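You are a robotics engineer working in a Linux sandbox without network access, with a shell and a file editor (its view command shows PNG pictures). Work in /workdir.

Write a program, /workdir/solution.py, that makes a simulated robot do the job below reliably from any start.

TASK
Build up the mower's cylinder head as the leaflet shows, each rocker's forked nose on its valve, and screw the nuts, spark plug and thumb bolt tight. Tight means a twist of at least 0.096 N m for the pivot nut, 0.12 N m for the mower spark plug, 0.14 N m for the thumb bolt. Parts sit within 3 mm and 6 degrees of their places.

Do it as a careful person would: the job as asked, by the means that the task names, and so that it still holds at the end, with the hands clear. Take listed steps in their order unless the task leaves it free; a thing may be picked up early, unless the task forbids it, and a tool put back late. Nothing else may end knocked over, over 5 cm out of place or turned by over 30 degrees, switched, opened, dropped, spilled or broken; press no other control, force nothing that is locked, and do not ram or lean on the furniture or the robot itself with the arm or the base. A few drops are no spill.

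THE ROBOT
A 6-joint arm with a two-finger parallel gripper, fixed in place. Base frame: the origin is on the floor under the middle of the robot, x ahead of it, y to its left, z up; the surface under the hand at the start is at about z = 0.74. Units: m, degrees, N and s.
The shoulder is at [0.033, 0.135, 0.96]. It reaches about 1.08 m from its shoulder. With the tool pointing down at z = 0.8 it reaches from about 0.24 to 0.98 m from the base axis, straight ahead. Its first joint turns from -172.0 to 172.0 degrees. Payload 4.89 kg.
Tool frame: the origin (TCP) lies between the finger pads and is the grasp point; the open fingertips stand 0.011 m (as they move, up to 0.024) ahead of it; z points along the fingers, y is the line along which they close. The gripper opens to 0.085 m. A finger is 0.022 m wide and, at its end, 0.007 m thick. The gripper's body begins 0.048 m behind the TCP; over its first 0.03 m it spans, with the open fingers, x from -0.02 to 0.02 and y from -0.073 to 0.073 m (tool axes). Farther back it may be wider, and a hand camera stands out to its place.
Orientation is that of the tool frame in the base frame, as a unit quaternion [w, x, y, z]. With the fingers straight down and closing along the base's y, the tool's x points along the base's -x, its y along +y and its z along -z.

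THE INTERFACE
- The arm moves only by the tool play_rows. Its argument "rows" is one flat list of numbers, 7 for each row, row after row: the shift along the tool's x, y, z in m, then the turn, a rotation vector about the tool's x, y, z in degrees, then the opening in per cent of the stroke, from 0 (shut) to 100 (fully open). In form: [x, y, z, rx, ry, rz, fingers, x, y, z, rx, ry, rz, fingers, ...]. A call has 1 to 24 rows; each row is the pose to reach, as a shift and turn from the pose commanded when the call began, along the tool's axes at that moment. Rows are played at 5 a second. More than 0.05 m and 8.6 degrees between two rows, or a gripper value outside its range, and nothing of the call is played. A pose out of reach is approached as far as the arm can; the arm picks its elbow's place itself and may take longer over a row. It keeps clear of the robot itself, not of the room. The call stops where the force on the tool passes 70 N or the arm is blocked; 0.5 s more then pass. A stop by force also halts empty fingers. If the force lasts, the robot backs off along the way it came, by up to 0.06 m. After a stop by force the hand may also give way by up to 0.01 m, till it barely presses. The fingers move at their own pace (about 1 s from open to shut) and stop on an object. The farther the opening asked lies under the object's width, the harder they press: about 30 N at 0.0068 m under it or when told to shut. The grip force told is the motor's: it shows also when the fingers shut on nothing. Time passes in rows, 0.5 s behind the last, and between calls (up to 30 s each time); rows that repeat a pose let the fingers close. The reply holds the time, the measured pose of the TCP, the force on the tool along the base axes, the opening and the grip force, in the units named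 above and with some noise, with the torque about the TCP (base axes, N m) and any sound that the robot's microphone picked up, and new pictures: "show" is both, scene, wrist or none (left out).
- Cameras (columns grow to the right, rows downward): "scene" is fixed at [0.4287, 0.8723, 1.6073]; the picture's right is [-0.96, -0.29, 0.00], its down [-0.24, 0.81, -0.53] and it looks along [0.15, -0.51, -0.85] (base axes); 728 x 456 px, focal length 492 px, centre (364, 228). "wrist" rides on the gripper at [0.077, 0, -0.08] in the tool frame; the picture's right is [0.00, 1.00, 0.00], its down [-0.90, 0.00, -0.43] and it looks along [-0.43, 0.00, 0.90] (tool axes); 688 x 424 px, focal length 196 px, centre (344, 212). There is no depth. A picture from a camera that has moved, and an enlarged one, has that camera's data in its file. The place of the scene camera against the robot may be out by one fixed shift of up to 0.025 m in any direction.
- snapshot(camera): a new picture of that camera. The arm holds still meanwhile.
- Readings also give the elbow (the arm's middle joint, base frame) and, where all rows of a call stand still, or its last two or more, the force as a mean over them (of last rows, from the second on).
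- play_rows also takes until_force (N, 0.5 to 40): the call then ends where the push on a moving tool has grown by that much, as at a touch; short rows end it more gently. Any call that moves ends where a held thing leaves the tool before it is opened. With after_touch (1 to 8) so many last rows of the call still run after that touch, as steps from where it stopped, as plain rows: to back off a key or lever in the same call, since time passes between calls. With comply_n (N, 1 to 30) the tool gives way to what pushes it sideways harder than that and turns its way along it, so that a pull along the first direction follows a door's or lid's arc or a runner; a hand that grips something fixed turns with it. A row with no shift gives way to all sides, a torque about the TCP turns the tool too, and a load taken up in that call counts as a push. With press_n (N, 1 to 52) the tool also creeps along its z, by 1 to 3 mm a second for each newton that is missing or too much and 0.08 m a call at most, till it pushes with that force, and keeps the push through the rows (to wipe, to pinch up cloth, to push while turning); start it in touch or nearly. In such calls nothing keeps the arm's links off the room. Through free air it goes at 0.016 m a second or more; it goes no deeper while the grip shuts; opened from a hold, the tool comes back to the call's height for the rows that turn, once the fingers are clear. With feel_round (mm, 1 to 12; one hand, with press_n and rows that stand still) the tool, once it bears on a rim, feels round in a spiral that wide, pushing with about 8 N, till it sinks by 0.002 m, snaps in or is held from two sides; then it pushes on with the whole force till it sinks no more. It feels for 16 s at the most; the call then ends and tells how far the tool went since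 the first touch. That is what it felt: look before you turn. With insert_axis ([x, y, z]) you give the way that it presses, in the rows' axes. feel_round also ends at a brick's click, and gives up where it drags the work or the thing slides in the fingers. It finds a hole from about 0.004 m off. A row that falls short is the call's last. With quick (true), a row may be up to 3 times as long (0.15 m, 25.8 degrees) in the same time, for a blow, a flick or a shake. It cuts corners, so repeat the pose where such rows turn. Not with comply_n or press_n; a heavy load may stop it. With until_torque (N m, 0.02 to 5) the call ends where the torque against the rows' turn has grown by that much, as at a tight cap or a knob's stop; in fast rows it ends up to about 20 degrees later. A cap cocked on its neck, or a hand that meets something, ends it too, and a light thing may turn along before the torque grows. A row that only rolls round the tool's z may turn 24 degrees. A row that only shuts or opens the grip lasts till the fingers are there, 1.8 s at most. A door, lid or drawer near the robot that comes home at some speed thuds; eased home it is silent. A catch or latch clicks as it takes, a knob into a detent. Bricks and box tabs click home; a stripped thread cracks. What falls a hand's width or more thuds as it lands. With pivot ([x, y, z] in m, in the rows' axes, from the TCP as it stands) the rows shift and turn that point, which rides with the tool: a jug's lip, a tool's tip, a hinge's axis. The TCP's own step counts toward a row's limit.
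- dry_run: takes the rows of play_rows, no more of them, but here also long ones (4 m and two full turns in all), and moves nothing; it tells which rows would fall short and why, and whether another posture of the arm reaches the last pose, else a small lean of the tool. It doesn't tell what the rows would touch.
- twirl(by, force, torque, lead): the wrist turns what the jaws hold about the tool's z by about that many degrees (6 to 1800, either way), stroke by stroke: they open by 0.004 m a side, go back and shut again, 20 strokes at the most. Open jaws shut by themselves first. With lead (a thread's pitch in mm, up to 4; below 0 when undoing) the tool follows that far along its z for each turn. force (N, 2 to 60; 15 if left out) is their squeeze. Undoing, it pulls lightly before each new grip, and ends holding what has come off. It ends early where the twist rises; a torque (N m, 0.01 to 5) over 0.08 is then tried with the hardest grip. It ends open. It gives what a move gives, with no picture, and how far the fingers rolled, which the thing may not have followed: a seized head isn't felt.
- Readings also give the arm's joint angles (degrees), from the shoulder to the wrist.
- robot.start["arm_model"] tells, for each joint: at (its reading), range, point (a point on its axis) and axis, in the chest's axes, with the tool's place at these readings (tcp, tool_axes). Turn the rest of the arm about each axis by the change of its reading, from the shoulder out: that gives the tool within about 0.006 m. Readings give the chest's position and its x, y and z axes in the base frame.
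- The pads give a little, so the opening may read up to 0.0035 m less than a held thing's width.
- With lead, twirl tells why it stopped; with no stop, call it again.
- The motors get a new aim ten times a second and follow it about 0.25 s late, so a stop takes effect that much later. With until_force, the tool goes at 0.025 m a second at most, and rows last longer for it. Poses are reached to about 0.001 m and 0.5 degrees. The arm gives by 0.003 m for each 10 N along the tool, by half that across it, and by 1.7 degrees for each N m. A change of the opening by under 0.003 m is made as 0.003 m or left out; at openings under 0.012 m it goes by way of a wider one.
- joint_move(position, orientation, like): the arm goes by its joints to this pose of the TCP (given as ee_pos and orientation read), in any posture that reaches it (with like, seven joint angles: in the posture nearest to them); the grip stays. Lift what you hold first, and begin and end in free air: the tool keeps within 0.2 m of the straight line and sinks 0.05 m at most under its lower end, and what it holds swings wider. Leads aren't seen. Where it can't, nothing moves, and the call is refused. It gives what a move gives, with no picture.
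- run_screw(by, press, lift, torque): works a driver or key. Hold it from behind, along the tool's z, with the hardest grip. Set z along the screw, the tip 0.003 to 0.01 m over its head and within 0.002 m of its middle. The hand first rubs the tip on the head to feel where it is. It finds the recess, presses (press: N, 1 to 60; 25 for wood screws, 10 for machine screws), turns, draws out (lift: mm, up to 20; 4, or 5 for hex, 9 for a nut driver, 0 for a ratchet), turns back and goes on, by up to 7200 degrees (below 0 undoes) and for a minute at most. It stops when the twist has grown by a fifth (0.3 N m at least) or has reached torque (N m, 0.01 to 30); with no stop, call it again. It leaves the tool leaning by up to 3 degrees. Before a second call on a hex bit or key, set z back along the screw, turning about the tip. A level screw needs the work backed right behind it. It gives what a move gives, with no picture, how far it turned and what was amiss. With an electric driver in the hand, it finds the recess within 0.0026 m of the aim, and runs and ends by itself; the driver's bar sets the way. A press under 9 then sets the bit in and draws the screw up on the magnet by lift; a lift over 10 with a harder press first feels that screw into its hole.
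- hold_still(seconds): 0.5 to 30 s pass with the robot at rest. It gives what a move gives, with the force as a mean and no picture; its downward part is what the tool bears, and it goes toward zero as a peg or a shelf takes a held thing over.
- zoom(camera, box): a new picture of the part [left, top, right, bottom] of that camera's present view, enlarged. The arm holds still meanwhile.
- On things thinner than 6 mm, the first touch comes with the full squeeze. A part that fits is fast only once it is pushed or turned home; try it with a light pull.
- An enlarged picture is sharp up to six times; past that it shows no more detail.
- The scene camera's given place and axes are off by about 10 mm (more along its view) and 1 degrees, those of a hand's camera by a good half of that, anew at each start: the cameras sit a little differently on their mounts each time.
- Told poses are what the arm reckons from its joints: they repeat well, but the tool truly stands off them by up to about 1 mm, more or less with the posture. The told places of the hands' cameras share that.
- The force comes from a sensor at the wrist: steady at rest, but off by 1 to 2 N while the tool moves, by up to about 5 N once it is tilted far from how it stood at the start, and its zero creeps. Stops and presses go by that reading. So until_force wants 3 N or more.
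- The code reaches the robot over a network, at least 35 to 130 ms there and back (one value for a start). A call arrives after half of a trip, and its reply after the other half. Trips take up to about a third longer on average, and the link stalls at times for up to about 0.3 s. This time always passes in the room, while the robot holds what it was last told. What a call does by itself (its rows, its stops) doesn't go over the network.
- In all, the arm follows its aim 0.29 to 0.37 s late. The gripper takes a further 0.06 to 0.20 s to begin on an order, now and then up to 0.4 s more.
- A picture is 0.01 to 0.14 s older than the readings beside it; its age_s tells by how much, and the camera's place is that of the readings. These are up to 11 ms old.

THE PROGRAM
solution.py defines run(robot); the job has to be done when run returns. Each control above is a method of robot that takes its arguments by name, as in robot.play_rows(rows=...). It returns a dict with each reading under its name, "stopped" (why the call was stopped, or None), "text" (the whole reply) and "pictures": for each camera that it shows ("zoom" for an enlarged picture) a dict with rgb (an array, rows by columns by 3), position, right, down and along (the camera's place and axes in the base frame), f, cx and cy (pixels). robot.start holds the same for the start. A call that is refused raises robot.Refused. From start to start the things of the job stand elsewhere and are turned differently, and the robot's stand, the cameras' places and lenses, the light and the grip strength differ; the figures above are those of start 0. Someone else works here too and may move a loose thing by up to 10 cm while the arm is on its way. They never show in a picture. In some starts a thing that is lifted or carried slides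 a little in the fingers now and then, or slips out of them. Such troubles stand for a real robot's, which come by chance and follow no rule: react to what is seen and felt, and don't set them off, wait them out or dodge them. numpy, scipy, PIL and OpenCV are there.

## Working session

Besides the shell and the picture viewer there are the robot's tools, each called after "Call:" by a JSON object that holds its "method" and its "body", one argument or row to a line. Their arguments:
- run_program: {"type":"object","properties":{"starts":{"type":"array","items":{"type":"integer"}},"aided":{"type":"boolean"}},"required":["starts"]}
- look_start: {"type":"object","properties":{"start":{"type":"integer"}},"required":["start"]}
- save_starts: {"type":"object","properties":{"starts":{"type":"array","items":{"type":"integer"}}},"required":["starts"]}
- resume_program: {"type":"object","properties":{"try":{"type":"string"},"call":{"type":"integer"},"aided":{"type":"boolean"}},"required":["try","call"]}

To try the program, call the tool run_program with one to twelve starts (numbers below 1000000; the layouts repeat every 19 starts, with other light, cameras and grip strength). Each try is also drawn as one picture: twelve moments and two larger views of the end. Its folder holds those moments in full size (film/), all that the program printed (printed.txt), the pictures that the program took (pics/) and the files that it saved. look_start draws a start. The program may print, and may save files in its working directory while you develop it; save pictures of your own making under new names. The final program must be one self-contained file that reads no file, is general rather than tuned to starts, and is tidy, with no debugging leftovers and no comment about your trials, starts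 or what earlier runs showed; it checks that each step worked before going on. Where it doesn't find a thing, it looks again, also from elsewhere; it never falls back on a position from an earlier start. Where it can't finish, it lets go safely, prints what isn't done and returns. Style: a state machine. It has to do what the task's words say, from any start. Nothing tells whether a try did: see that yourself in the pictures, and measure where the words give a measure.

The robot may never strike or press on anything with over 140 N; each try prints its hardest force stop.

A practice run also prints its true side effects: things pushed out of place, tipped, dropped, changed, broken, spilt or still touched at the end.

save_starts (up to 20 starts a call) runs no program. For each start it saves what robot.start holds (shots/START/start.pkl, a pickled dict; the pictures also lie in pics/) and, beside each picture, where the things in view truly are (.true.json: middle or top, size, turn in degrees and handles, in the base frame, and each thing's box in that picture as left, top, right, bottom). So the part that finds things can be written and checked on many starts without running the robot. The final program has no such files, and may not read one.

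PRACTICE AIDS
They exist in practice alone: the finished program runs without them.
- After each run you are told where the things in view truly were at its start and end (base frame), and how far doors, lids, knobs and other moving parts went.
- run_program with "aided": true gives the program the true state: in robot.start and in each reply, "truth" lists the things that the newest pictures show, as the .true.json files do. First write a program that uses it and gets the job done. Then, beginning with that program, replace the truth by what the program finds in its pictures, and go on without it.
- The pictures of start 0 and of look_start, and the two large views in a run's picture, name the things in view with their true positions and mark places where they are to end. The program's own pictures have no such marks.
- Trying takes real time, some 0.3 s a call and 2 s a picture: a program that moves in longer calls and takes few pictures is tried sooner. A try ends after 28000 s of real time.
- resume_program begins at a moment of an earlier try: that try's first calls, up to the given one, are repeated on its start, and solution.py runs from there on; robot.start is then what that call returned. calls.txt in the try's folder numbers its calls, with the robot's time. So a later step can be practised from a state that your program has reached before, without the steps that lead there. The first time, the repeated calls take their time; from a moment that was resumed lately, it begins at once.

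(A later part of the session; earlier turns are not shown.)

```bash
s=s.replace('''        self.travel(self.viewpoint(point[None] if targets is None else targets, distance, earlier, without))
''','''        targets = point[None] if targets is None else targets
        self.travel(self.viewpoint(point, targets, distance, earlier, without, liked))
''').replace("(-30, 0), (35, 0),","(-30, 0), (40, 0),")
open(p,'w').write(s)
p='/workdir/src/c_vision.py'; s=open(p).read()
s=s.replace('''    def project(self, points):''','''    def without(self, shape):
        """The same view with one solid no longer hiding anything."""
        view = copy.copy(self)
        view.screens = [screen for screen in self.screens if screen[0] is not shape]
        return view

    def project(self, points):''')
open(p,'w').write(s)
p='/workdir/src/a_geom.py'; s=open(p).read(); s=s.replace("import collections\n","import collections\nimport copy\n"); open(p,'w').write(s)
p='/workdir/src/d_models.py'; s=open(p).read()
s=s.replace("BENCH = Shape(BOARD.pieces + [p.moved(HEAD_ON_BOARD) for p in HEAD.pieces[:4]], spacing=5.0)\n","FIXTURES = Shape(BOARD.pieces[1:], spacing=0)\n")
s=s.replace("HEAD_ON_BOARD, GASKET_ON_RAILS = at(-20.5, 35), at(-250, 35, 9)","HEAD_ON_BOARD = at(-20.5, 35)")
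open(p,'w').write(s)
p='/workdir/src/i_job.py'; s=open(p).read()
s=s.replace("View.without(v, HEAD)","v.without(HEAD)").replace('''        for view in views:
            view.screens = [screen for screen in view.screens if screen[0] is not COVER.shape]
        survey = Survey(views,''','''        survey = Survey([v.without(COVER.shape) for v in views],''')
open(p,'w').write(s)
p='/workdir/dev/mock.py'; s=open(p).read()
s=s.replace("def faces_of(piece):","GASKET_ON_RAILS=at(-250,35,9)\ndef faces_of(piece):")
s=s.replace("board=(105,118,128),table=(105,150,118),rack=(225,175,105),head=(165,165,162),base=(55,70,100),gasket=(70,160,100),rod=(150,150,145),rocker=(175,135,40),","board=(105,118,124),table=(100,138,118),rack=(225,175,115),head=(165,165,170),base=(55,70,100),gasket=(72,165,99),rod=(150,152,160),rocker=(185,155,66),")
s=s.replace("nut=(48,48,52),plug=(215,215,208),cover=(32,32,33),bolt=(225,85,20)","nut=(52,53,57),plug=(215,220,218),cover=(50,51,54),bolt=(225,95,40)")
open(p,'w').write(s)
EOF
cat > dev/debug.py <<'EOF'


# ---- development only
import pickle, time
np.set_printoptions(precision=2,suppress=True,linewidth=200)
LOG=[]
def note(*a,view=None,items=()):
    print('  .',*[round(float(x),2) if isinstance(x,(float,np.floating)) else x for x in a],*([f'#{len(LOG)}'] if view is not None else []),flush=True)
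    if view is not None:
        for v in view if isinstance(view,list) else [view]:
            LOG.append(dict(tag=' '.join(str(x) for x in a[:2])[:22],jpg=cv2.imencode('.png',v.rgb)[1],f=v.f,centre=v.centre,C=v.pose,
                screens=[(shape_name(s),T,m) for s,T,m in v.screens],items=[(shape_name(s),T) for s,T in items]))
def shape_name(s):
    for k in('GASKET','ROD','ROCKER','NUT','PLUG','COVER','BOLT'):
        if globals()[k].shape is s: return k+'.shape'
    if s is HEAD: return 'HEAD'
    if s is BOARD: return 'BOARD'
    return f'hand_shape({round(2*np.abs(s.pieces[0].corners[:,1]).min())})[0]'
USUAL={'stopped','text','time','ee_pos','orientation','force','mean force','wrist_torque','width','grip_force','joint angles','elbow','chest position','chest axes','pictures','truth'}
def note_reply(r):
    odd={k:v for k,v in r.items() if k not in USUAL}
    if odd or r['stopped'] and 'touch' not in r['stopped'] and 'grown' not in r['stopped']: print('  ! t',r['time'],r['stopped'],odd)
def run(robot):
    job=Job(robot)
    for name in('find_bench','survey','choose','locate','pick','set_down','insert','screw','check','recover','finish'):
        def wrap_state(f,name=name):
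            def g():
                if name in('choose','recover','finish','survey'): print(f'[{name}]',job.steps[0][0].name if job.steps else '',flush=True)
                return f()
            g.__name__=name; return g
        setattr(job,name,wrap_state(getattr(job,name)))
    try: job.run()
    finally:
        if not hasattr(robot,'verdict'): pickle.dump(LOG,open('log.pkl','wb'))
    return job
EOF
cat > dev/t_mock.py <<'EOF'
"""t_mock.py layout[:seed[:scatter[:drop]]] ...   (-q: quiet)"""
exec(open('/workdir/dev/lib.py').read()); exec(open('/workdir/dev/debug.py').read()); exec(open('/workdir/dev/mock.py').read())
import io,contextlib,traceback
quiet='-q' in sys.argv
for a in [x for x in sys.argv[1:] if x[0]!='-']:
    p=[float(x) for x in a.split(':')]+[0,0,0]; t=time.time(); LOG.clear()
    m=Mock(int(p[0]),int(p[1]),bool(p[2]),drop=p[3]); buf=io.StringIO()
    try:
        with contextlib.redirect_stdout(buf if quiet else sys.stdout): run(m)
    except Exception: traceback.print_exc()
    open(f'/workdir/v/mock_{a}.txt','w').write(buf.getvalue())
    print(a,'LEFT' if m.verdict() else 'ok',m.verdict(),f'{time.time()-t:.0f}s calls {m.calls} pics {m.pics}',[l for l in buf.getvalue().split('\n') if l and l[0] not in ' [' and not l.startswith('done')][:8],sorted(set(n for n in m.notes if 'set down' not in n))[:6],flush=True)
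pickle.dump(LOG,open('/workdir/v/log.pkl','wb'))
EOF
cat > dev/show.py <<'EOF'
"""show.py folder i,j,k cols scale"""
exec(open('/workdir/dev/lib.py').read())
def logview(l): return View(dict(rgb=cv2.imdecode(l['jpg'],1),f=l['f'],cx=l['centre'][0]+.5,cy=l['centre'][1]+.5),l['C'],[(eval(s),T,m) for s,T,m in l['screens']])
if len(sys.argv)>4:
    L=pickle.load(open(sys.argv[1]+'/log.pkl','rb')); idx=[int(i) for i in sys.argv[2].split(',')]
    sheet([overlay(logview(L[i]),[(eval(s),T) for s,T in L[i]['items']] if len(sys.argv)<6 else [],float(sys.argv[4]),f"{i} {L[i]['tag']}") for i in idx],'/workdir/v/a.png',int(sys.argv[3]))
EOF
cat > mk.sh <<'EOF'
#!/bin/sh
# development build
cd /workdir; cat src/[a-z]_*.py dev/debug.py $1 > solution.py; python3 -c "exec(open('solution.py').read())"
EOF
chmod +x mk.sh; timeout 500 python3 dev/t_mock.py 2 2>&1 | cut -c1-170 | head -120
```

```text
  . calibration 0.03 5 [ 0.46 -0.47  2.77  0.07 -0.23  0.12] #0
[survey] gasket
  . surveyed cover 0.54 [296.95  40.03  32.09] 0.04
  . surveyed thumb bolt 0.61 [ 387.03 -124.09    8.82] 79.76
  . surveyed rocker 0.83 [-364.79 -117.15    6.04] 0.95
  . surveyed rocker 0.79 [ -16.96 -152.94    6.05] 1.18
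  . surveyed nut 0.81 [-249.98 -117.13    6.16] 0.96
  . surveyed nut 0.78 [142.09 -14.04   6.23] 0.85
[choose] gasket
  . located gasket 0.85 [-267.99    8.96    9.97] 0.02 #1
  . plan True opening 21 up in tool [-0.26  0.   -0.97] penalty 0.7
  . last look 0.9 [ 0.03  0.07 -0.06 -0.   -0.   -0.03] #3
  . gripped 7.0 7 short 0.02
  . hold 0.89 [ 0.03 -0.02  0.04 -0.01 -0.08  0.02] 0.89 [ 0.03 -0.03  0.04 -0.01 -0.09  0.02] #4
  . hold 0.88 [ 0.02  0.    0.05  0.06 -0.02 -0.04] 0.88 [ 0.05 -0.03  0.08  0.06 -0.03 -0.05] #5
  . head 0.74 [ 0.    0.02 -0.09 -0.01 -0.   -0.  ] #6
  . lowered -0.03 ride 0.0 [-0.02  0.03] [0. 0. 0.]
  . check gasket 0.78 [ 0.03  0.01 -0.1  -0.05  0.4   0.09] -0.1 #7
done: gasket
[choose] push rod
  . located push rod 0.72 [ 147.05 -114.69   46.96] 3.04 #9
  . plan True opening 20 up in tool [ 0.05 -0.   -1.  ] penalty 0.0
  . last look 0.73 [-0.04 -0.04 -0.   -0.    0.   -0.  ] #11
  . gripped 6.02 6 short 0.17
  . hold 0.81 [ 0.03  0.15  0.04  0.11 -0.03 -0.  ] 0.7 [-0.18 -7.99  0.55 -5.08  0.07  0.02] #12
  . hold 0.79 [-0.03 -0.25 -0.03 -0.18 -0.02 -0.  ] 0.68 [-0.05 -8.48  0.42 -5.49  0.   -0.  ] #13
  . head 0.85 [-0.05 -0.03  0.02 -0.02 -0.   -0.01] #14
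  . lowered 0.02 ride 0.0 [ 0.06 -0.07] [0. 0. 0.]
  . check push rod 0.34 [  0.66  -0.06 -12.06   0.07  -0.48  -0.51] None #15
  . located push rod 0.43 [-67.63 -15.74  69.64] 0.97 #17
  . plan True opening 20 up in tool [ 0.01  0.01 -1.  ] penalty 0.0
  . last look 0.19 [-0.44 -0.1  -0.01  0.   -0.    0.  ] #19
  . located push rod 0.49 [-60.88 -13.57  42.88] 90.07 #20
locate: no way to take the push rod
[recover] push rod
[survey] push rod
  . surveyed cover 0.62 [296.99  40.05  31.92] 0.09
  . surveyed thumb bolt 0.67 [ 387.09 -124.13    9.  ] 79.84
  . surveyed rocker 0.82 [ -16.94 -152.9     5.91] 0.63
  . surveyed rocker 0.78 [-364.82 -117.08    5.81] 1.25
  . surveyed nut 0.81 [-249.9  -116.96    5.94] 0.33
  . surveyed nut 0.74 [142.1  -14.02   6.17] 0.68
[choose] push rod
  . located push rod 0.81 [ 191.48 -114.4    46.99] 2.67 #22
  . plan True opening 20 up in tool [ 0.05  0.01 -1.  ] penalty 0.0
  . last look 0.62 [ 0.16 -0.    0.   -0.   -0.    0.02] #24
  . gripped 6.18 6 short -0.17
  . hold 0.81 [ 0.92 -0.17 -0.03 -0.12 -0.72 -0.  ] 0.68 [ 0.79 -9.03  1.28 -5.31 -0.65  0.02] #25
  . hold 0.8 [-0.   -0.53 -0.08 -0.41 -0.    0.  ] 0.68 [ 0.22 -8.44  0.5  -5.43 -0.16 -0.01] #26
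  . head 0.83 [-0.05 -0.04  0.04 -0.02  0.    0.  ] #27
  . lowered -0.2 ride 0.0 [-0.03  0.04] [0. 0. 0.]
  . check push rod 0.33 [ 1.85  3.59 -2.44  1.4  -0.57  0.35] None #28
  . located push rod 0.44 [-67.68 -15.77  69.72] 0.95 #30
  . plan True opening 20 up in tool [ 0.01  0.01 -1.  ] penalty 0.0
  . last look 0.16 [-0.26  0.19 -0.    0.    0.    0.  ] #32
  . located push rod 0.46 [-62.78 -28.19  64.26] 90.5 #33
locate: no way to take the push rod
[recover] push rod
[survey] push rod
  . surveyed cover 0.54 [296.93  39.89  32.01] 0.09
  . surveyed thumb bolt 0.63 [ 387.32 -124.09    8.2 ] 79.51
  . surveyed rocker 0.82 [-364.9  -117.01    6.03] 0.73
  . surveyed rocker 0.78 [ -17.13 -153.01    6.22] 1.32
  . surveyed nut 0.79 [-250.03 -117.      6.15] 0.71
  . surveyed nut 0.74 [142.   -14.09   6.  ] 0.21
  . surveyed push rod 0.44 [278.36  90.08  40.89] 89.89
  . surveyed push rod 0.38 [-84.88  -7.29  76.77] 87.79
[choose] push rod
  . located push rod 0.83 [-85.24   7.76  80.15] 91.4 #35
locate: no way to take the push rod
[recover] push rod
[survey] push rod
  . surveyed cover 0.54 [296.95  40.02  32.1 ] 0.07
  . surveyed thumb bolt 0.61 [ 386.99 -124.17    8.95] 79.92
  . surveyed rocker 0.82 [-364.8  -117.11    6.08] 0.76
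  . surveyed rocker 0.8 [ -16.95 -152.95    6.03] 0.7
  . surveyed nut 0.81 [-249.92 -117.04    6.17] 0.09
  . surveyed nut 0.78 [142.13 -14.07   6.2 ] 1.05
[choose] push rod
choose: no push rod to be seen
[recover] push rod
[survey] push rod
  . surveyed cover 0.62 [296.99  40.05  31.91] 0.08
  . surveyed thumb bolt 0.67 [ 387.05 -124.12    8.96] 79.9
  . surveyed rocker 0.82 [ -16.93 -152.9     5.83] 0.5
  . surveyed rocker 0.67 [-364.58 -117.09    7.79] 8.07
  . surveyed nut 0.82 [-249.98 -117.06    6.05] 1.05
  . surveyed nut 0.74 [142.07 -13.94   6.18] 0.58
[choose] push rod
choose: no push rod to be seen
[recover] push rod
[survey] push rod
  . surveyed cover 0.53 [296.93  39.89  32.  ] 0.05
  . surveyed thumb bolt 0.63 [ 386.95 -123.16    9.6 ] 81.61
  . surveyed rocker 0.81 [-364.89 -116.99    6.08] 0.67
  . surveyed rocker 0.78 [ -17.13 -152.99    6.22] 1.29
  . surveyed nut 0.78 [-249.99 -117.01    6.16] 0.69
  . surveyed nut 0.74 [142.01 -14.07   5.99] 0.48
  . surveyed push rod 0.44 [278.36  90.06  40.9 ] 89.89
  . surveyed push rod 0.37 [-84.36  -7.18  77.42] 88.58
[choose] push rod
  . located push rod 0.51 [-85.65   6.35  78.83] 82.02 #37
  . plan False opening 20 up in tool [ 0.01  0.   -1.  ] penalty 2.4
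  . last look 0.2 [ 0.2   0.01  0.07 -0.    0.03 -0.  ] #39
  . located push rod 0.77 [-85.08  10.88  80.11] 86.97 #40
locate: no way to take the push rod
[finish] push rod
not done: push rod
not done: push rod
not done: rocker
not done: rocker
not done: nut
not done: nut
not done: spark plug
not done: cover
not done: thumb bolt
2 LEFT ['plug', 'rocker', 'rocker', 'cover', 'nut', 'nut', 'bolt'] 139s calls 181 pics 100 [] []
```

```bash
cd /workdir && ls -la . src dev && wc -l src/*.py
```

```text
.:
total 88
drwxr-xr-x 10 agent agent  4096 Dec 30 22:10 .
drwxr-xr-x 22 root  root   4096 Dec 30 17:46 ..
drwxr-xr-x  2 agent agent  4096 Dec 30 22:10 dev
-rwxr-xr-x  1 agent agent   139 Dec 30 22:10 mk.sh
drwxr-xr-x  2 agent agent  4096 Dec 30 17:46 pics
drwxr-xr-x 23 agent agent  4096 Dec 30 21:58 runs
drwxr-xr-x 40 agent agent  4096 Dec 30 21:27 shots
-rw-r--r--  1 agent agent 37103 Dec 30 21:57 solution.py
drwxr-xr-x  2 agent agent  4096 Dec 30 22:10 src
drwxr-xr-x  3 agent agent  4096 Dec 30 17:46 start0
drwxr-xr-x  2 agent agent  4096 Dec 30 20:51 tools
drwxr-xr-x  2 agent agent  4096 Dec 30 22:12 v

dev:
total 136
drwxr-xr-x  2 agent agent  4096 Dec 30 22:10 .
drwxr-xr-x 10 agent agent  4096 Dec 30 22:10 ..
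-rw-r--r--  1 agent agent  2843 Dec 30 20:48 arm0.py
-rw-r--r--  1 agent agent  2434 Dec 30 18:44 base.py
-rw-r--r--  1 agent agent  1122 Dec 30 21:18 cal.pkl
-rw-r--r--  1 agent agent   787 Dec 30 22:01 data.py
-rw-r--r--  1 agent agent  1906 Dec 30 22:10 debug.py
-rw-r--r--  1 agent agent   885 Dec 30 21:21 draw.py
-rw-r--r--  1 agent agent   851 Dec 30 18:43 e1.py
-rw-r--r--  1 agent agent  1116 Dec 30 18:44 e2.py
-rw-r--r--  1 agent agent  1073 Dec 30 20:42 e3.py
-rw-r--r--  1 agent agent  1776 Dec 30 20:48 e4.py
-rw-r--r--  1 agent agent   233 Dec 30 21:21 lib.py
-rw-r--r--  1 agent agent  1195 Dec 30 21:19 m_fing.py
-rw-r--r--  1 agent agent  1695 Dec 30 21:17 m_head.py
-rw-r--r--  1 agent agent  1599 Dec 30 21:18 m_head2.py
-rw-r--r--  1 agent agent  5550 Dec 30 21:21 m_parts.py
-rw-r--r--  1 agent agent 14117 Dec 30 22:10 mock.py
-rw-r--r--  1 agent agent  3360 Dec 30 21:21 pfit.py
-rw-r--r--  1 agent agent   553 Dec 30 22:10 show.py
-rw-r--r--  1 agent agent   648 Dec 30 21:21 t_board.py
-rw-r--r--  1 agent agent   829 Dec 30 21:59 t_cal.py
-rw-r--r--  1 agent agent  1030 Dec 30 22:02 t_close.py
-rw-r--r--  1 agent agent   918 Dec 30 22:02 t_find.py
-rw-r--r--  1 agent agent   953 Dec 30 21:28 t_layouts.py
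-rw-r--r--  1 agent agent   966 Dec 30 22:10 t_mock.py
-rw-r--r--  1 agent agent   368 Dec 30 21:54 t_mock0.py
-rw-r--r--  1 agent agent  5808 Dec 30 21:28 x1.py
-rw-r--r--  1 agent agent  2298 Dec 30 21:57 x2.py

src:
total 112
drwxr-xr-x  2 agent agent  4096 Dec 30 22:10 .
drwxr-xr-x 10 agent agent  4096 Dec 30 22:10 ..
-rw-r--r--  1 agent agent  7047 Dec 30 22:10 a_geom.py
-rw-r--r--  1 agent agent  2579 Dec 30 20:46 b_kin.py
-rw-r--r--  1 agent agent  9759 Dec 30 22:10 c_vision.py
-rw-r--r--  1 agent agent  6065 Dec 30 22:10 d_models.py
-rw-r--r--  1 agent agent  4690 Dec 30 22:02 d_parts.py
-rw-r--r--  1 agent agent  5165 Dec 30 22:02 e_find.py
-rw-r--r--  1 agent agent  4643 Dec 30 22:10 f_arm.py
-rw-r--r--  1 agent agent  8425 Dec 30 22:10 g_cell.py
-rw-r--r--  1 agent agent  8674 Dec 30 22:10 h_plan.py
-rw-r--r--  1 agent agent 22242 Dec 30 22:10 i_job.py
  196 src/a_geom.py
   50 src/b_kin.py
  185 src/c_vision.py
  121 src/d_models.py
   92 src/d_parts.py
   93 src/e_find.py
  103 src/f_arm.py
  167 src/g_cell.py
  164 src/h_plan.py
  444 src/i_job.py
 1615 total
```

```bash
cd /workdir && cat src/a_geom.py src/b_kin.py src/c_vision.py
```

```text
import collections
import copy
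import functools
import itertools

import cv2
import numpy as np
from scipy.optimize import least_squares
from scipy.spatial import ConvexHull
from scipy.spatial.transform import Rotation


# ---------------------------------------------------------------- poses (4 x 4, mm, degrees)

def at(x=0.0, y=0.0, z=0.0):
    T = np.eye(4)
    T[:3, 3] = x, y, z
    return T


def turn(axis, degrees):
    i, j = {'x': (1, 2), 'y': (2, 0), 'z': (0, 1)}[axis]
    c, s = np.cos(np.radians(degrees)), np.sin(np.radians(degrees))
    T = np.eye(4)
    T[i, i], T[i, j], T[j, i], T[j, j] = c, -s, s, c
    return T


def from_vector(v):
    """The pose with shift v[:3] and rotation vector v[3:]."""
    T = at(*v[:3])
    T[:3, :3] = Rotation.from_rotvec(v[3:], degrees=True).as_matrix()
    return T


def to_vector(T):
    return np.r_[T[:3, 3], Rotation.from_matrix(T[:3, :3]).as_rotvec(degrees=True)]


def inverse(T):
    out = np.eye(4)
    out[:3, :3] = T[:3, :3].T
    out[:3, 3] = -T[:3, :3].T @ T[:3, 3]
    return out


def apply(T, points):
    return np.asarray(points, float) @ T[:3, :3].T + T[:3, 3]


def norm(v):
    return np.linalg.norm(v, axis=-1)


def unit(v):
    return v / (norm(v)[..., None] + 1e-12)


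def angle(a, b):
    return np.degrees(np.arccos(np.clip(np.dot(unit(np.asarray(a, float)), unit(np.asarray(b, float))), -1, 1)))


def wrap(degrees, period=360.0):
    return (degrees + period / 2) % period - period / 2


def heading(v):
    return np.degrees(np.arctan2(v[1], v[0]))


def placed(T, point):
    """T with its origin moved to point."""
    out = T.copy()
    out[:3, 3] = point
    return out


def tipping(a, b):
    """The least turn that takes direction a to direction b."""
    axis = np.cross(a, b)
    if norm(axis) < 1e-9:
        axis = np.cross(a, np.roll(a, 1) + 0.1)
    return from_vector(np.r_[0, 0, 0, unit(axis) * angle(a, b)])


UP = np.array([0.0, 0.0, 1.0])
DOWNWARD = turn('y', 180)


# ---------------------------------------------------------------- solids made of convex pieces

class Piece:
    """A convex body.  The side edges of a round one show only as its outline."""

    def __init__(self, corners, is_round=False, drawn=True):
        self.corners = np.asarray(corners, float)
        self.is_round, self.drawn = is_round, drawn
        self.hull = ConvexHull(self.corners)
        _, first = np.unique(np.round(self.hull.equations, 4) + 0.0, axis=0, return_index=True)
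        self.planes = self.hull.equations[first]

    def moved(self, T):
        return Piece(apply(T, self.corners), self.is_round, self.drawn)

    def edges(self):
        hull = self.hull
        for i, (triangle, neighbours) in enumerate(zip(hull.simplices, hull.neighbors)):
            for k, j in enumerate(neighbours):
                n1, n2 = hull.equations[i, :3], hull.equations[j, :3]
                if i < j and n1 @ n2 < 0.9995:
                    a, b = self.corners[np.delete(triangle, k)]
                    yield a, b, n1, n2, self.is_round and n1 @ n2 > 0.9


def ring(radius, sides=24, x=0.0, y=0.0, phase=0.0):
    t = np.radians(phase + np.arange(sides) * 360 / sides)
    return np.c_[x + radius * np.cos(t), y + radius * np.sin(t)]


def prism(outline, z0, z1, **kind):
    return Piece([(x, y, z) for x, y in outline for z in (z0, z1)], **kind)


def box(x0, x1, y0, y1, z0, z1, **kind):
    return prism([(x0, y0), (x1, y0), (x1, y1), (x0, y1)], z0, z1, **kind)


def cylinder(radius, z0, z1, x=0.0, y=0.0, top=None, **kind):
    sides = 24 if radius > 4.5 else 16
    lower = [(*p, z0) for p in ring(radius, sides, x, y)]
    upper = [(*p, z1) for p in ring(top or radius, sides, x, y)]
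    return Piece(lower + upper, is_round=True, **kind)


def hole(radius, z, x=0.0, y=0.0, facing=1):
    """The rim of a hole in a level face, as a mark."""
    return [(*p, z) for p in ring(radius, 20, x, y)], (0, 0, facing)


class Shape:
    """Convex pieces and flat marks, with sample points along every edge that can show."""

    def __init__(self, pieces, marks=(), spacing=2.0):
        self.pieces = pieces
        self.planes = np.vstack([p.planes for p in pieces])
        self.first_plane = np.cumsum([0] + [len(p.planes) for p in pieces[:-1]])
        self.corners = np.vstack([p.corners for p in pieces])
        self.low, self.high = self.corners.min(0), self.corners.max(0)
        self.middle, self.radius = (self.low + self.high) / 2, norm(self.high - self.low) / 2
        if spacing:
            self.sample_edges(marks, spacing)

    def sample_edges(self, marks, spacing):
        edges = [e for p in self.pieces if p.drawn for e in p.edges()]
        for outline, normal in marks:
            outline, normal = np.array(outline, float), np.array(normal, float)
            edges += [(a, b, normal, normal, False) for a, b in zip(outline, np.roll(outline, 1, 0))]
        rows = []
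        for a, b, n1, n2, smooth in edges:
            length = norm(b - a)
            n = int(np.clip(round(length / spacing), 1, 30))
            rows += [np.r_[a + (b - a) * (k + 0.5) / n, (b - a) / length, n1, n2, smooth] for k in range(n)]
        rows = np.array(rows)
        p, n1, n2 = rows[:, :3], rows[:, 6:9], rows[:, 9:12]
        across = 0.15 * unit(n1 - n2)
        seam = np.minimum(self.distance(p + across), self.distance(p - across)) < -0.02
        concave = self.distance(p + 0.15 * (n1 + n2)) < -0.02
        rows = rows[(~seam | concave) & (self.distance(p) > -0.05)]
        self.points, self.tangents = rows[:, :3], rows[:, 3:6]
        self.normals, self.smooth = (rows[:, 6:9], rows[:, 9:12]), rows[:, 12] > 0

    def distance(self, points):
        """A lower bound of the distance from each point to the solid; below zero inside."""
        height = points @ self.planes[:, :3].T + self.planes[:, 3]
        return np.maximum.reduceat(height, self.first_plane, axis=1).min(1)

    def hides(self, points, eye, grown=0.0):
        """Whether the solid, grown by a margin, lies between each point and the eye."""
        way = eye - points
        near = norm(np.cross(self.middle - eye, unit(way))) < self.radius + 2 * abs(grown)
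        start = points[near] + 0.4 * unit(way[near])
        height = (start @ self.planes[:, :3].T + self.planes[:, 3] - grown).astype(np.float32)
        rate = (way[near] @ self.planes[:, :3].T).astype(np.float32)
        rate[rate == 0] = 1e-9
        t = -height / rate
        enter = np.maximum.reduceat(np.where(rate < 0, t, 0), self.first_plane, axis=1)
        leave = np.minimum.reduceat(np.where(rate > 0, t, 1), self.first_plane, axis=1)
        near[near] = (np.maximum(enter, 0) < np.minimum(leave, 1)).any(1)
        return near

    def showing(self, eye):
        """Indices of the edge samples that show from eye."""
        way = eye - self.points
        front1, front2 = [(way * n).sum(1) > 0 for n in self.normals]
        index = np.flatnonzero(np.where(self.smooth, front1 != front2, front1 | front2))
        return index[~self.hides(self.points[index], eye, -0.03)]


# ---------------------------------------------------------------- the arm's kinematics

class Kinematics:
    """Closed-form kinematics for the posture that the arm starts in (base frame)."""

    def __init__(self, start):
        model, used = start['arm_model'], [0, 1, 3, 4, 5, 6]
        points = 1000 * (np.array(model['point'])[used] + start['chest position'])
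        tcp = 1000 * (np.array(model['tcp']) + start['chest position'])
        axes = np.array(model['axis'])[used]
        side = axes[1]
        flat = points - np.outer((points - points[0]) @ side, side)
        self.limits = np.array(model['range'])[used]
        self.origin = np.r_[points[0, :2], points[1, 2]]
        self.upper, self.fore = norm(flat[2] - flat[1]), norm(flat[3] - flat[2])
        self.offset = (points[4] - points[0]) @ side
        self.wrist = abs((points[5] - points[4]) @ axes[4])
        self.hand = (tcp - points[4]) @ axes[5]

    def frames(self, q):
        """The frames at the elbow, at the two wrist joints and at the TCP."""
        shoulder = at(*self.origin) @ turn('z', q[0]) @ turn('y', q[1])
        elbow = shoulder @ at(z=self.upper) @ turn('y', q[2])
        wrist1 = elbow @ at(z=self.fore) @ turn('y', -q[3])
        wrist2 = wrist1 @ at(self.wrist, self.offset) @ turn('x', 90 - q[4]) @ DOWNWARD
        return elbow, wrist1, wrist2, wrist2 @ turn('z', q[5]) @ at(z=self.hand)

    def joints(self, T, margin=3.0):
        """The joint angles for a tool pose, or None where it is out of reach."""
        z = T[:3, 2]
        w = T[:3, 3] - self.hand * z - self.origin
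        if norm(w[:2]) < self.offset + 60:
            return None
        q1 = np.radians(heading(w)) - np.arcsin(self.offset / norm(w[:2]))
        ahead, side = np.array([np.cos(q1), np.sin(q1), 0]), np.array([-np.sin(q1), np.cos(q1), 0])
        link = unit(np.cross(z, side))
        v = w - self.wrist * link
        r, h = v @ ahead, v[2]
        bend = (r * r + h * h - self.upper ** 2 - self.fore ** 2) / (2 * self.upper * self.fore)
        if abs(bend) > 1 or abs(z @ side) > 0.96:
            return None
        q3 = np.arccos(bend)
        q2 = np.arctan2(r, h) - np.arctan2(self.fore * np.sin(q3), self.upper + self.fore * bend)
        q4 = q2 + q3 - np.arctan2(-link[2], link @ ahead)
        q6 = np.arctan2(T[:3, 1] @ link, -T[:3, 0] @ link)
        q = np.degrees([q1, q2, q3, q4, np.arccos(z @ side), q6])
        room = margin * np.array([1, 1, 3, 1, 1, 1])
        return q if np.all(q > self.limits[:, 0] + room) and np.all(q < self.limits[:, 1] - room) else None


# ---------------------------------------------------------------- pictures and edge fitting

def camera_pose(picture):
    T = at(*(1000 * np.array(picture['position'])))
    T[:3, :3] = Rotation.from_matrix(np.array([picture[k] for k in ('right', 'down', 'along')]).T).as_matrix()
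    return T


def gradients(rgb):
    """The softened picture, its gradient tensor with its brightness, and the level of its grain."""
    soft = cv2.GaussianBlur(rgb, (0, 0), 0.9)
    gx, gy = [cv2.Sobel(soft, cv2.CV_32F, *order) / 8 for order in ((1, 0), (0, 1))]
    tensor = np.dstack([(gx * gx).mean(2), (gx * gy).mean(2), (gy * gy).mean(2)])
    grain = float(np.sqrt(np.percentile(tensor[::3, ::3, 0] + tensor[::3, ::3, 2], 40)))
    return soft, np.dstack([cv2.GaussianBlur(tensor, (0, 0), 0.6), soft.mean(2)]), grain


class View:
    """A picture, its camera's pose in the working frame, and the solids that hide parts of it."""

    def __init__(self, picture, pose, screens=()):
        self.rgb, self.pose, self.screens = np.asarray(picture['rgb']), pose, list(screens)
        self.f, self.centre = picture['f'], np.array([picture['cx'], picture['cy']]) - 0.5
        self.size = np.array(self.rgb.shape[1::-1])
        self.soft, self.slopes, self.grain = gradients(self.rgb.astype(np.float32))

    @property
    def eye(self):
        return self.pose[:3, 3]

    def without(self, shape):
        """The same view with one solid no longer hiding anything."""
        view = copy.copy(self)
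        view.screens = [screen for screen in self.screens if screen[0] is not shape]
        return view

    def project(self, points):
        p = apply(inverse(self.pose), points)
        return self.f * p[..., :2] / np.maximum(p[..., 2:], 1.0) + self.centre

    def ray(self, pixel):
        return unit(self.pose[:3, :3] @ np.r_[(pixel - self.centre) / self.f, 1])

    def within(self, pixels, border=3):
        return np.all((pixels > border) & (pixels < self.size - 1 - border), axis=-1)

    def sample(self, image, pixels):
        pixels = np.asarray(pixels, np.float32)
        grid = pixels if pixels.ndim == 3 else pixels[None]
        values = cv2.remap(image, grid[..., 0], grid[..., 1], cv2.INTER_LINEAR, borderMode=cv2.BORDER_REPLICATE)
        return values if pixels.ndim == 3 else values[0]

    def unhidden(self, points):
        clear = self.within(self.project(points))
        for shape, T, margin in self.screens:
            if clear.any():
                local = inverse(T)
                clear[clear] = ~shape.hides(apply(local, points[clear]), apply(local, self.eye), margin)
        return clear

    def showing(self, shape, T):
        index = shape.showing(apply(inverse(T), self.eye))
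        return index[self.unhidden(apply(T, shape.points[index]))]

    def nearest_edges(self, pixels, normals, spread):
        """For each pixel, the offset along its normal to the likeliest edge, and the trust in it."""
        steps = np.arange(-np.ceil(2.2 * spread) - 1, np.ceil(2.2 * spread) + 2)
        s = self.sample(self.slopes, pixels[:, None] + steps[:, None] * normals[:, None])
        nx, ny = normals[:, :1], normals[:, 1:]
        energy = np.sqrt(np.maximum((s[..., 0] - s[..., 2]) * (nx * nx - ny * ny) + 4 * s[..., 1] * nx * ny, 0))
        before, here, after = energy[:, :-2], energy[:, 1:-1], energy[:, 2:]
        offset = steps[1:-1] + 0.5 * (before - after) / np.minimum(before - 2 * here + after, -1e-6)
        faint = 2.0 * self.grain + 0.012 * s[:, 1:-1, 3] + 0.2
        trust = here ** 2 / (here ** 2 + faint ** 2) * ((here >= before) & (here > after))
        trust *= np.exp(-0.5 * np.minimum((offset / spread) ** 2, 50))
        best = np.arange(len(pixels)), trust.argmax(1)
        return np.clip(offset[best], steps[0], steps[-1]), trust[best]


def edge_equations(shape, T, view, index, reach):
    """Offsets to the picture's edges, with their slopes against the solid's pose."""
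    world = apply(T, shape.points[index])
    to_camera = inverse(view.pose)
    p, t = apply(to_camera, world), shape.tangents[index] @ (to_camera @ T)[:3, :3].T
    flat = p[:, :2] / p[:, 2:]
    along = t[:, :2] - flat * t[:, 2:]
    normals = unit(np.c_[-along[:, 1], along[:, 0]])
    spread = max(1.2, reach * view.f / np.median(p[:, 2]))
    offset, trust = view.nearest_edges(view.f * flat + view.centre, normals, spread)
    slope = view.f / p[:, 2:] * np.c_[normals, -(normals * flat).sum(1)] @ to_camera[:3, :3]
    slope = np.c_[slope, np.radians(np.cross(world - apply(T, shape.middle), slope))]
    return offset, trust, np.minimum(norm(along) * 1.5, 1), slope, np.full(len(index), spread)


def fit(shape, guess, views, leeway, reach=2.0):
    """Move a solid until its edges lie on the pictures' edges.

    leeway is the expected error of the guess (3 shifts, 3 turns), reach the distance in mm at
    which edges are first sought.  Returns the share of the edges that was found, and the pose.
    """
    stiffness, pivot = 1 / np.array(leeway, float) ** 2, at(*apply(guess, shape.middle))
    x, T, score = np.zeros(6), guess, 0.0
    for k, now in enumerate([reach * 0.62 ** k for k in range(20) if reach * 0.62 ** k > 0.13] + [0.0] * 3):
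        if k % 3 == 0:
            seen = [(v, v.showing(shape, T)) for v in views]
        parts = [edge_equations(shape, T, v, index, now) for v, index in seen if len(index) > 8]
        if not parts:
            return 0.0, guess
        offset, trust, weight, slope, spread = map(np.concatenate, zip(*parts))
        score, step = float(trust @ weight / (weight.sum() + 3)), np.zeros(6)
        for _ in range(3):
            w = trust * weight / (spread ** 2 + 4 * (offset - slope @ step) ** 2)
            step = np.linalg.solve(slope.T * w @ slope + np.diag(stiffness), slope.T @ (w * offset) - stiffness * x)
        x += step
        T = pivot @ from_vector(x) @ inverse(pivot) @ guess
    return score, T


class EdgeField:
    """A coarse map of the edge directions about a point, to try many poses of a solid against."""

    def __init__(self, view, shape, point, cell, span):
        self.view, self.shape = view, shape
        per_mm = view.f / max(apply(inverse(view.pose), point)[2], 20)
        self.scale = min(1.0, 1 / (cell * per_mm))
        small = cv2.resize(view.rgb.astype(np.float32), None, fx=self.scale, fy=self.scale, interpolation=cv2.INTER_AREA)
        _, slopes, grain = gradients(small)
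        xx, xy, yy, light = np.moveaxis(slopes, -1, 0)
        doubled = xx - yy + 2j * xy
        steps = int(np.ceil(span * per_mm * self.scale))
        self.border = 2 * steps + 2
        self.field = np.pad(doubled / (abs(doubled) + (grain + 0.03 * light + 0.5) ** 2), self.border)
        self.shifts = np.array(list(itertools.product(range(-steps, steps + 1), repeat=2)))
        self.shifts = self.shifts[norm(self.shifts) <= steps + 0.5]
        self.margin = steps + 1

    def match(self, T):
        """How well the solid matches when shifted at best, and the ray through its middle then."""
        view, shape = self.view, self.shape
        index = shape.showing(apply(inverse(T), view.eye))
        index = index[::1 + len(index) // 300]
        pixels = view.project(apply(T, shape.points[index]))
        along = (view.project(apply(T, shape.points[index] + shape.tangents[index])) - pixels) @ (1, 1j)
        cells = np.round((pixels + 0.5) * self.scale - 0.5).astype(int) + self.border
        cells = np.clip(cells, self.margin, np.array(self.field.shape[::-1]) - 1 - self.margin)
        stride = (1, self.field.shape[1])
        weights = abs(along) / (abs(along).max() + 1e-9)
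        values = self.field.ravel()[(self.shifts @ stride)[:, None] + cells @ stride]
        scores = (values @ (-weights * np.exp(-2j * np.angle(along))).astype(np.complex64)).real / weights.sum() ** 0.8
        best = scores.argmax()
        return scores[best], view.ray(view.project(apply(T, shape.middle)) + self.shifts[best] / self.scale)


def search(shape, guesses, views, span, leeway, tries=5):
    """The best of many rough poses, each shifted by up to span and the likeliest fitted."""
    cell = float(np.clip(shape.radius / 30, 0.55, 2.0))
    fields = [EdgeField(v, shape, apply(guesses[0], shape.middle), cell, span) for v in views]
    ranked = []
    for T in guesses:
        scores, rays = zip(*[field.match(T) for field in fields])
        across = [np.eye(3) - np.outer(ray, ray) for ray in rays]
        middle, hold = apply(T, shape.middle), np.diag([0.001, 0.001, 0.02])
        moved = np.linalg.solve(sum(across) + hold, sum(A @ v.eye for A, v in zip(across, views)) + hold @ middle)
        miss = max(norm(A @ (moved - v.eye)) for A, v in zip(across, views))
        ranked.append((sum(scores) * (1 - 0.05 * max(0, miss / cell - 1.5)), at(*(moved - middle)) @ T))
    ranked.sort(key=lambda entry: -entry[0])
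    return max((fit(shape, T, views, leeway, 2.2 * cell) for _, T in ranked[:tries]), key=lambda result: result[0])


def calibrate(views, heads, expected):
    """The error of the camera's mount and the head's pose that agree best with the head as each view saw it."""
    points = HEAD.points[::25]
    seen = [v.project(apply(T, points)) for v, T in zip(views, heads)]

    def misses(x):
        H, out = expected @ from_vector(x[6:]), [x * (0.1, 0.1, 0.1, 1, 1, 1, 0.01, 0.01, 2, 10, 10, 0.1)]
        for v, pixels in zip(views, seen):
            p = apply(inverse(v.pose @ from_vector(x[:6])) @ H, points)
            out.append((p[:, :2] - (pixels - v.centre) / v.f * p[:, 2:]).ravel())
        return np.concatenate(out)

    result = least_squares(misses, np.zeros(12))
    return np.sqrt(np.mean(result.fun[12:] ** 2)), from_vector(result.x[:6]), expected @ from_vector(result.x[6:])
```

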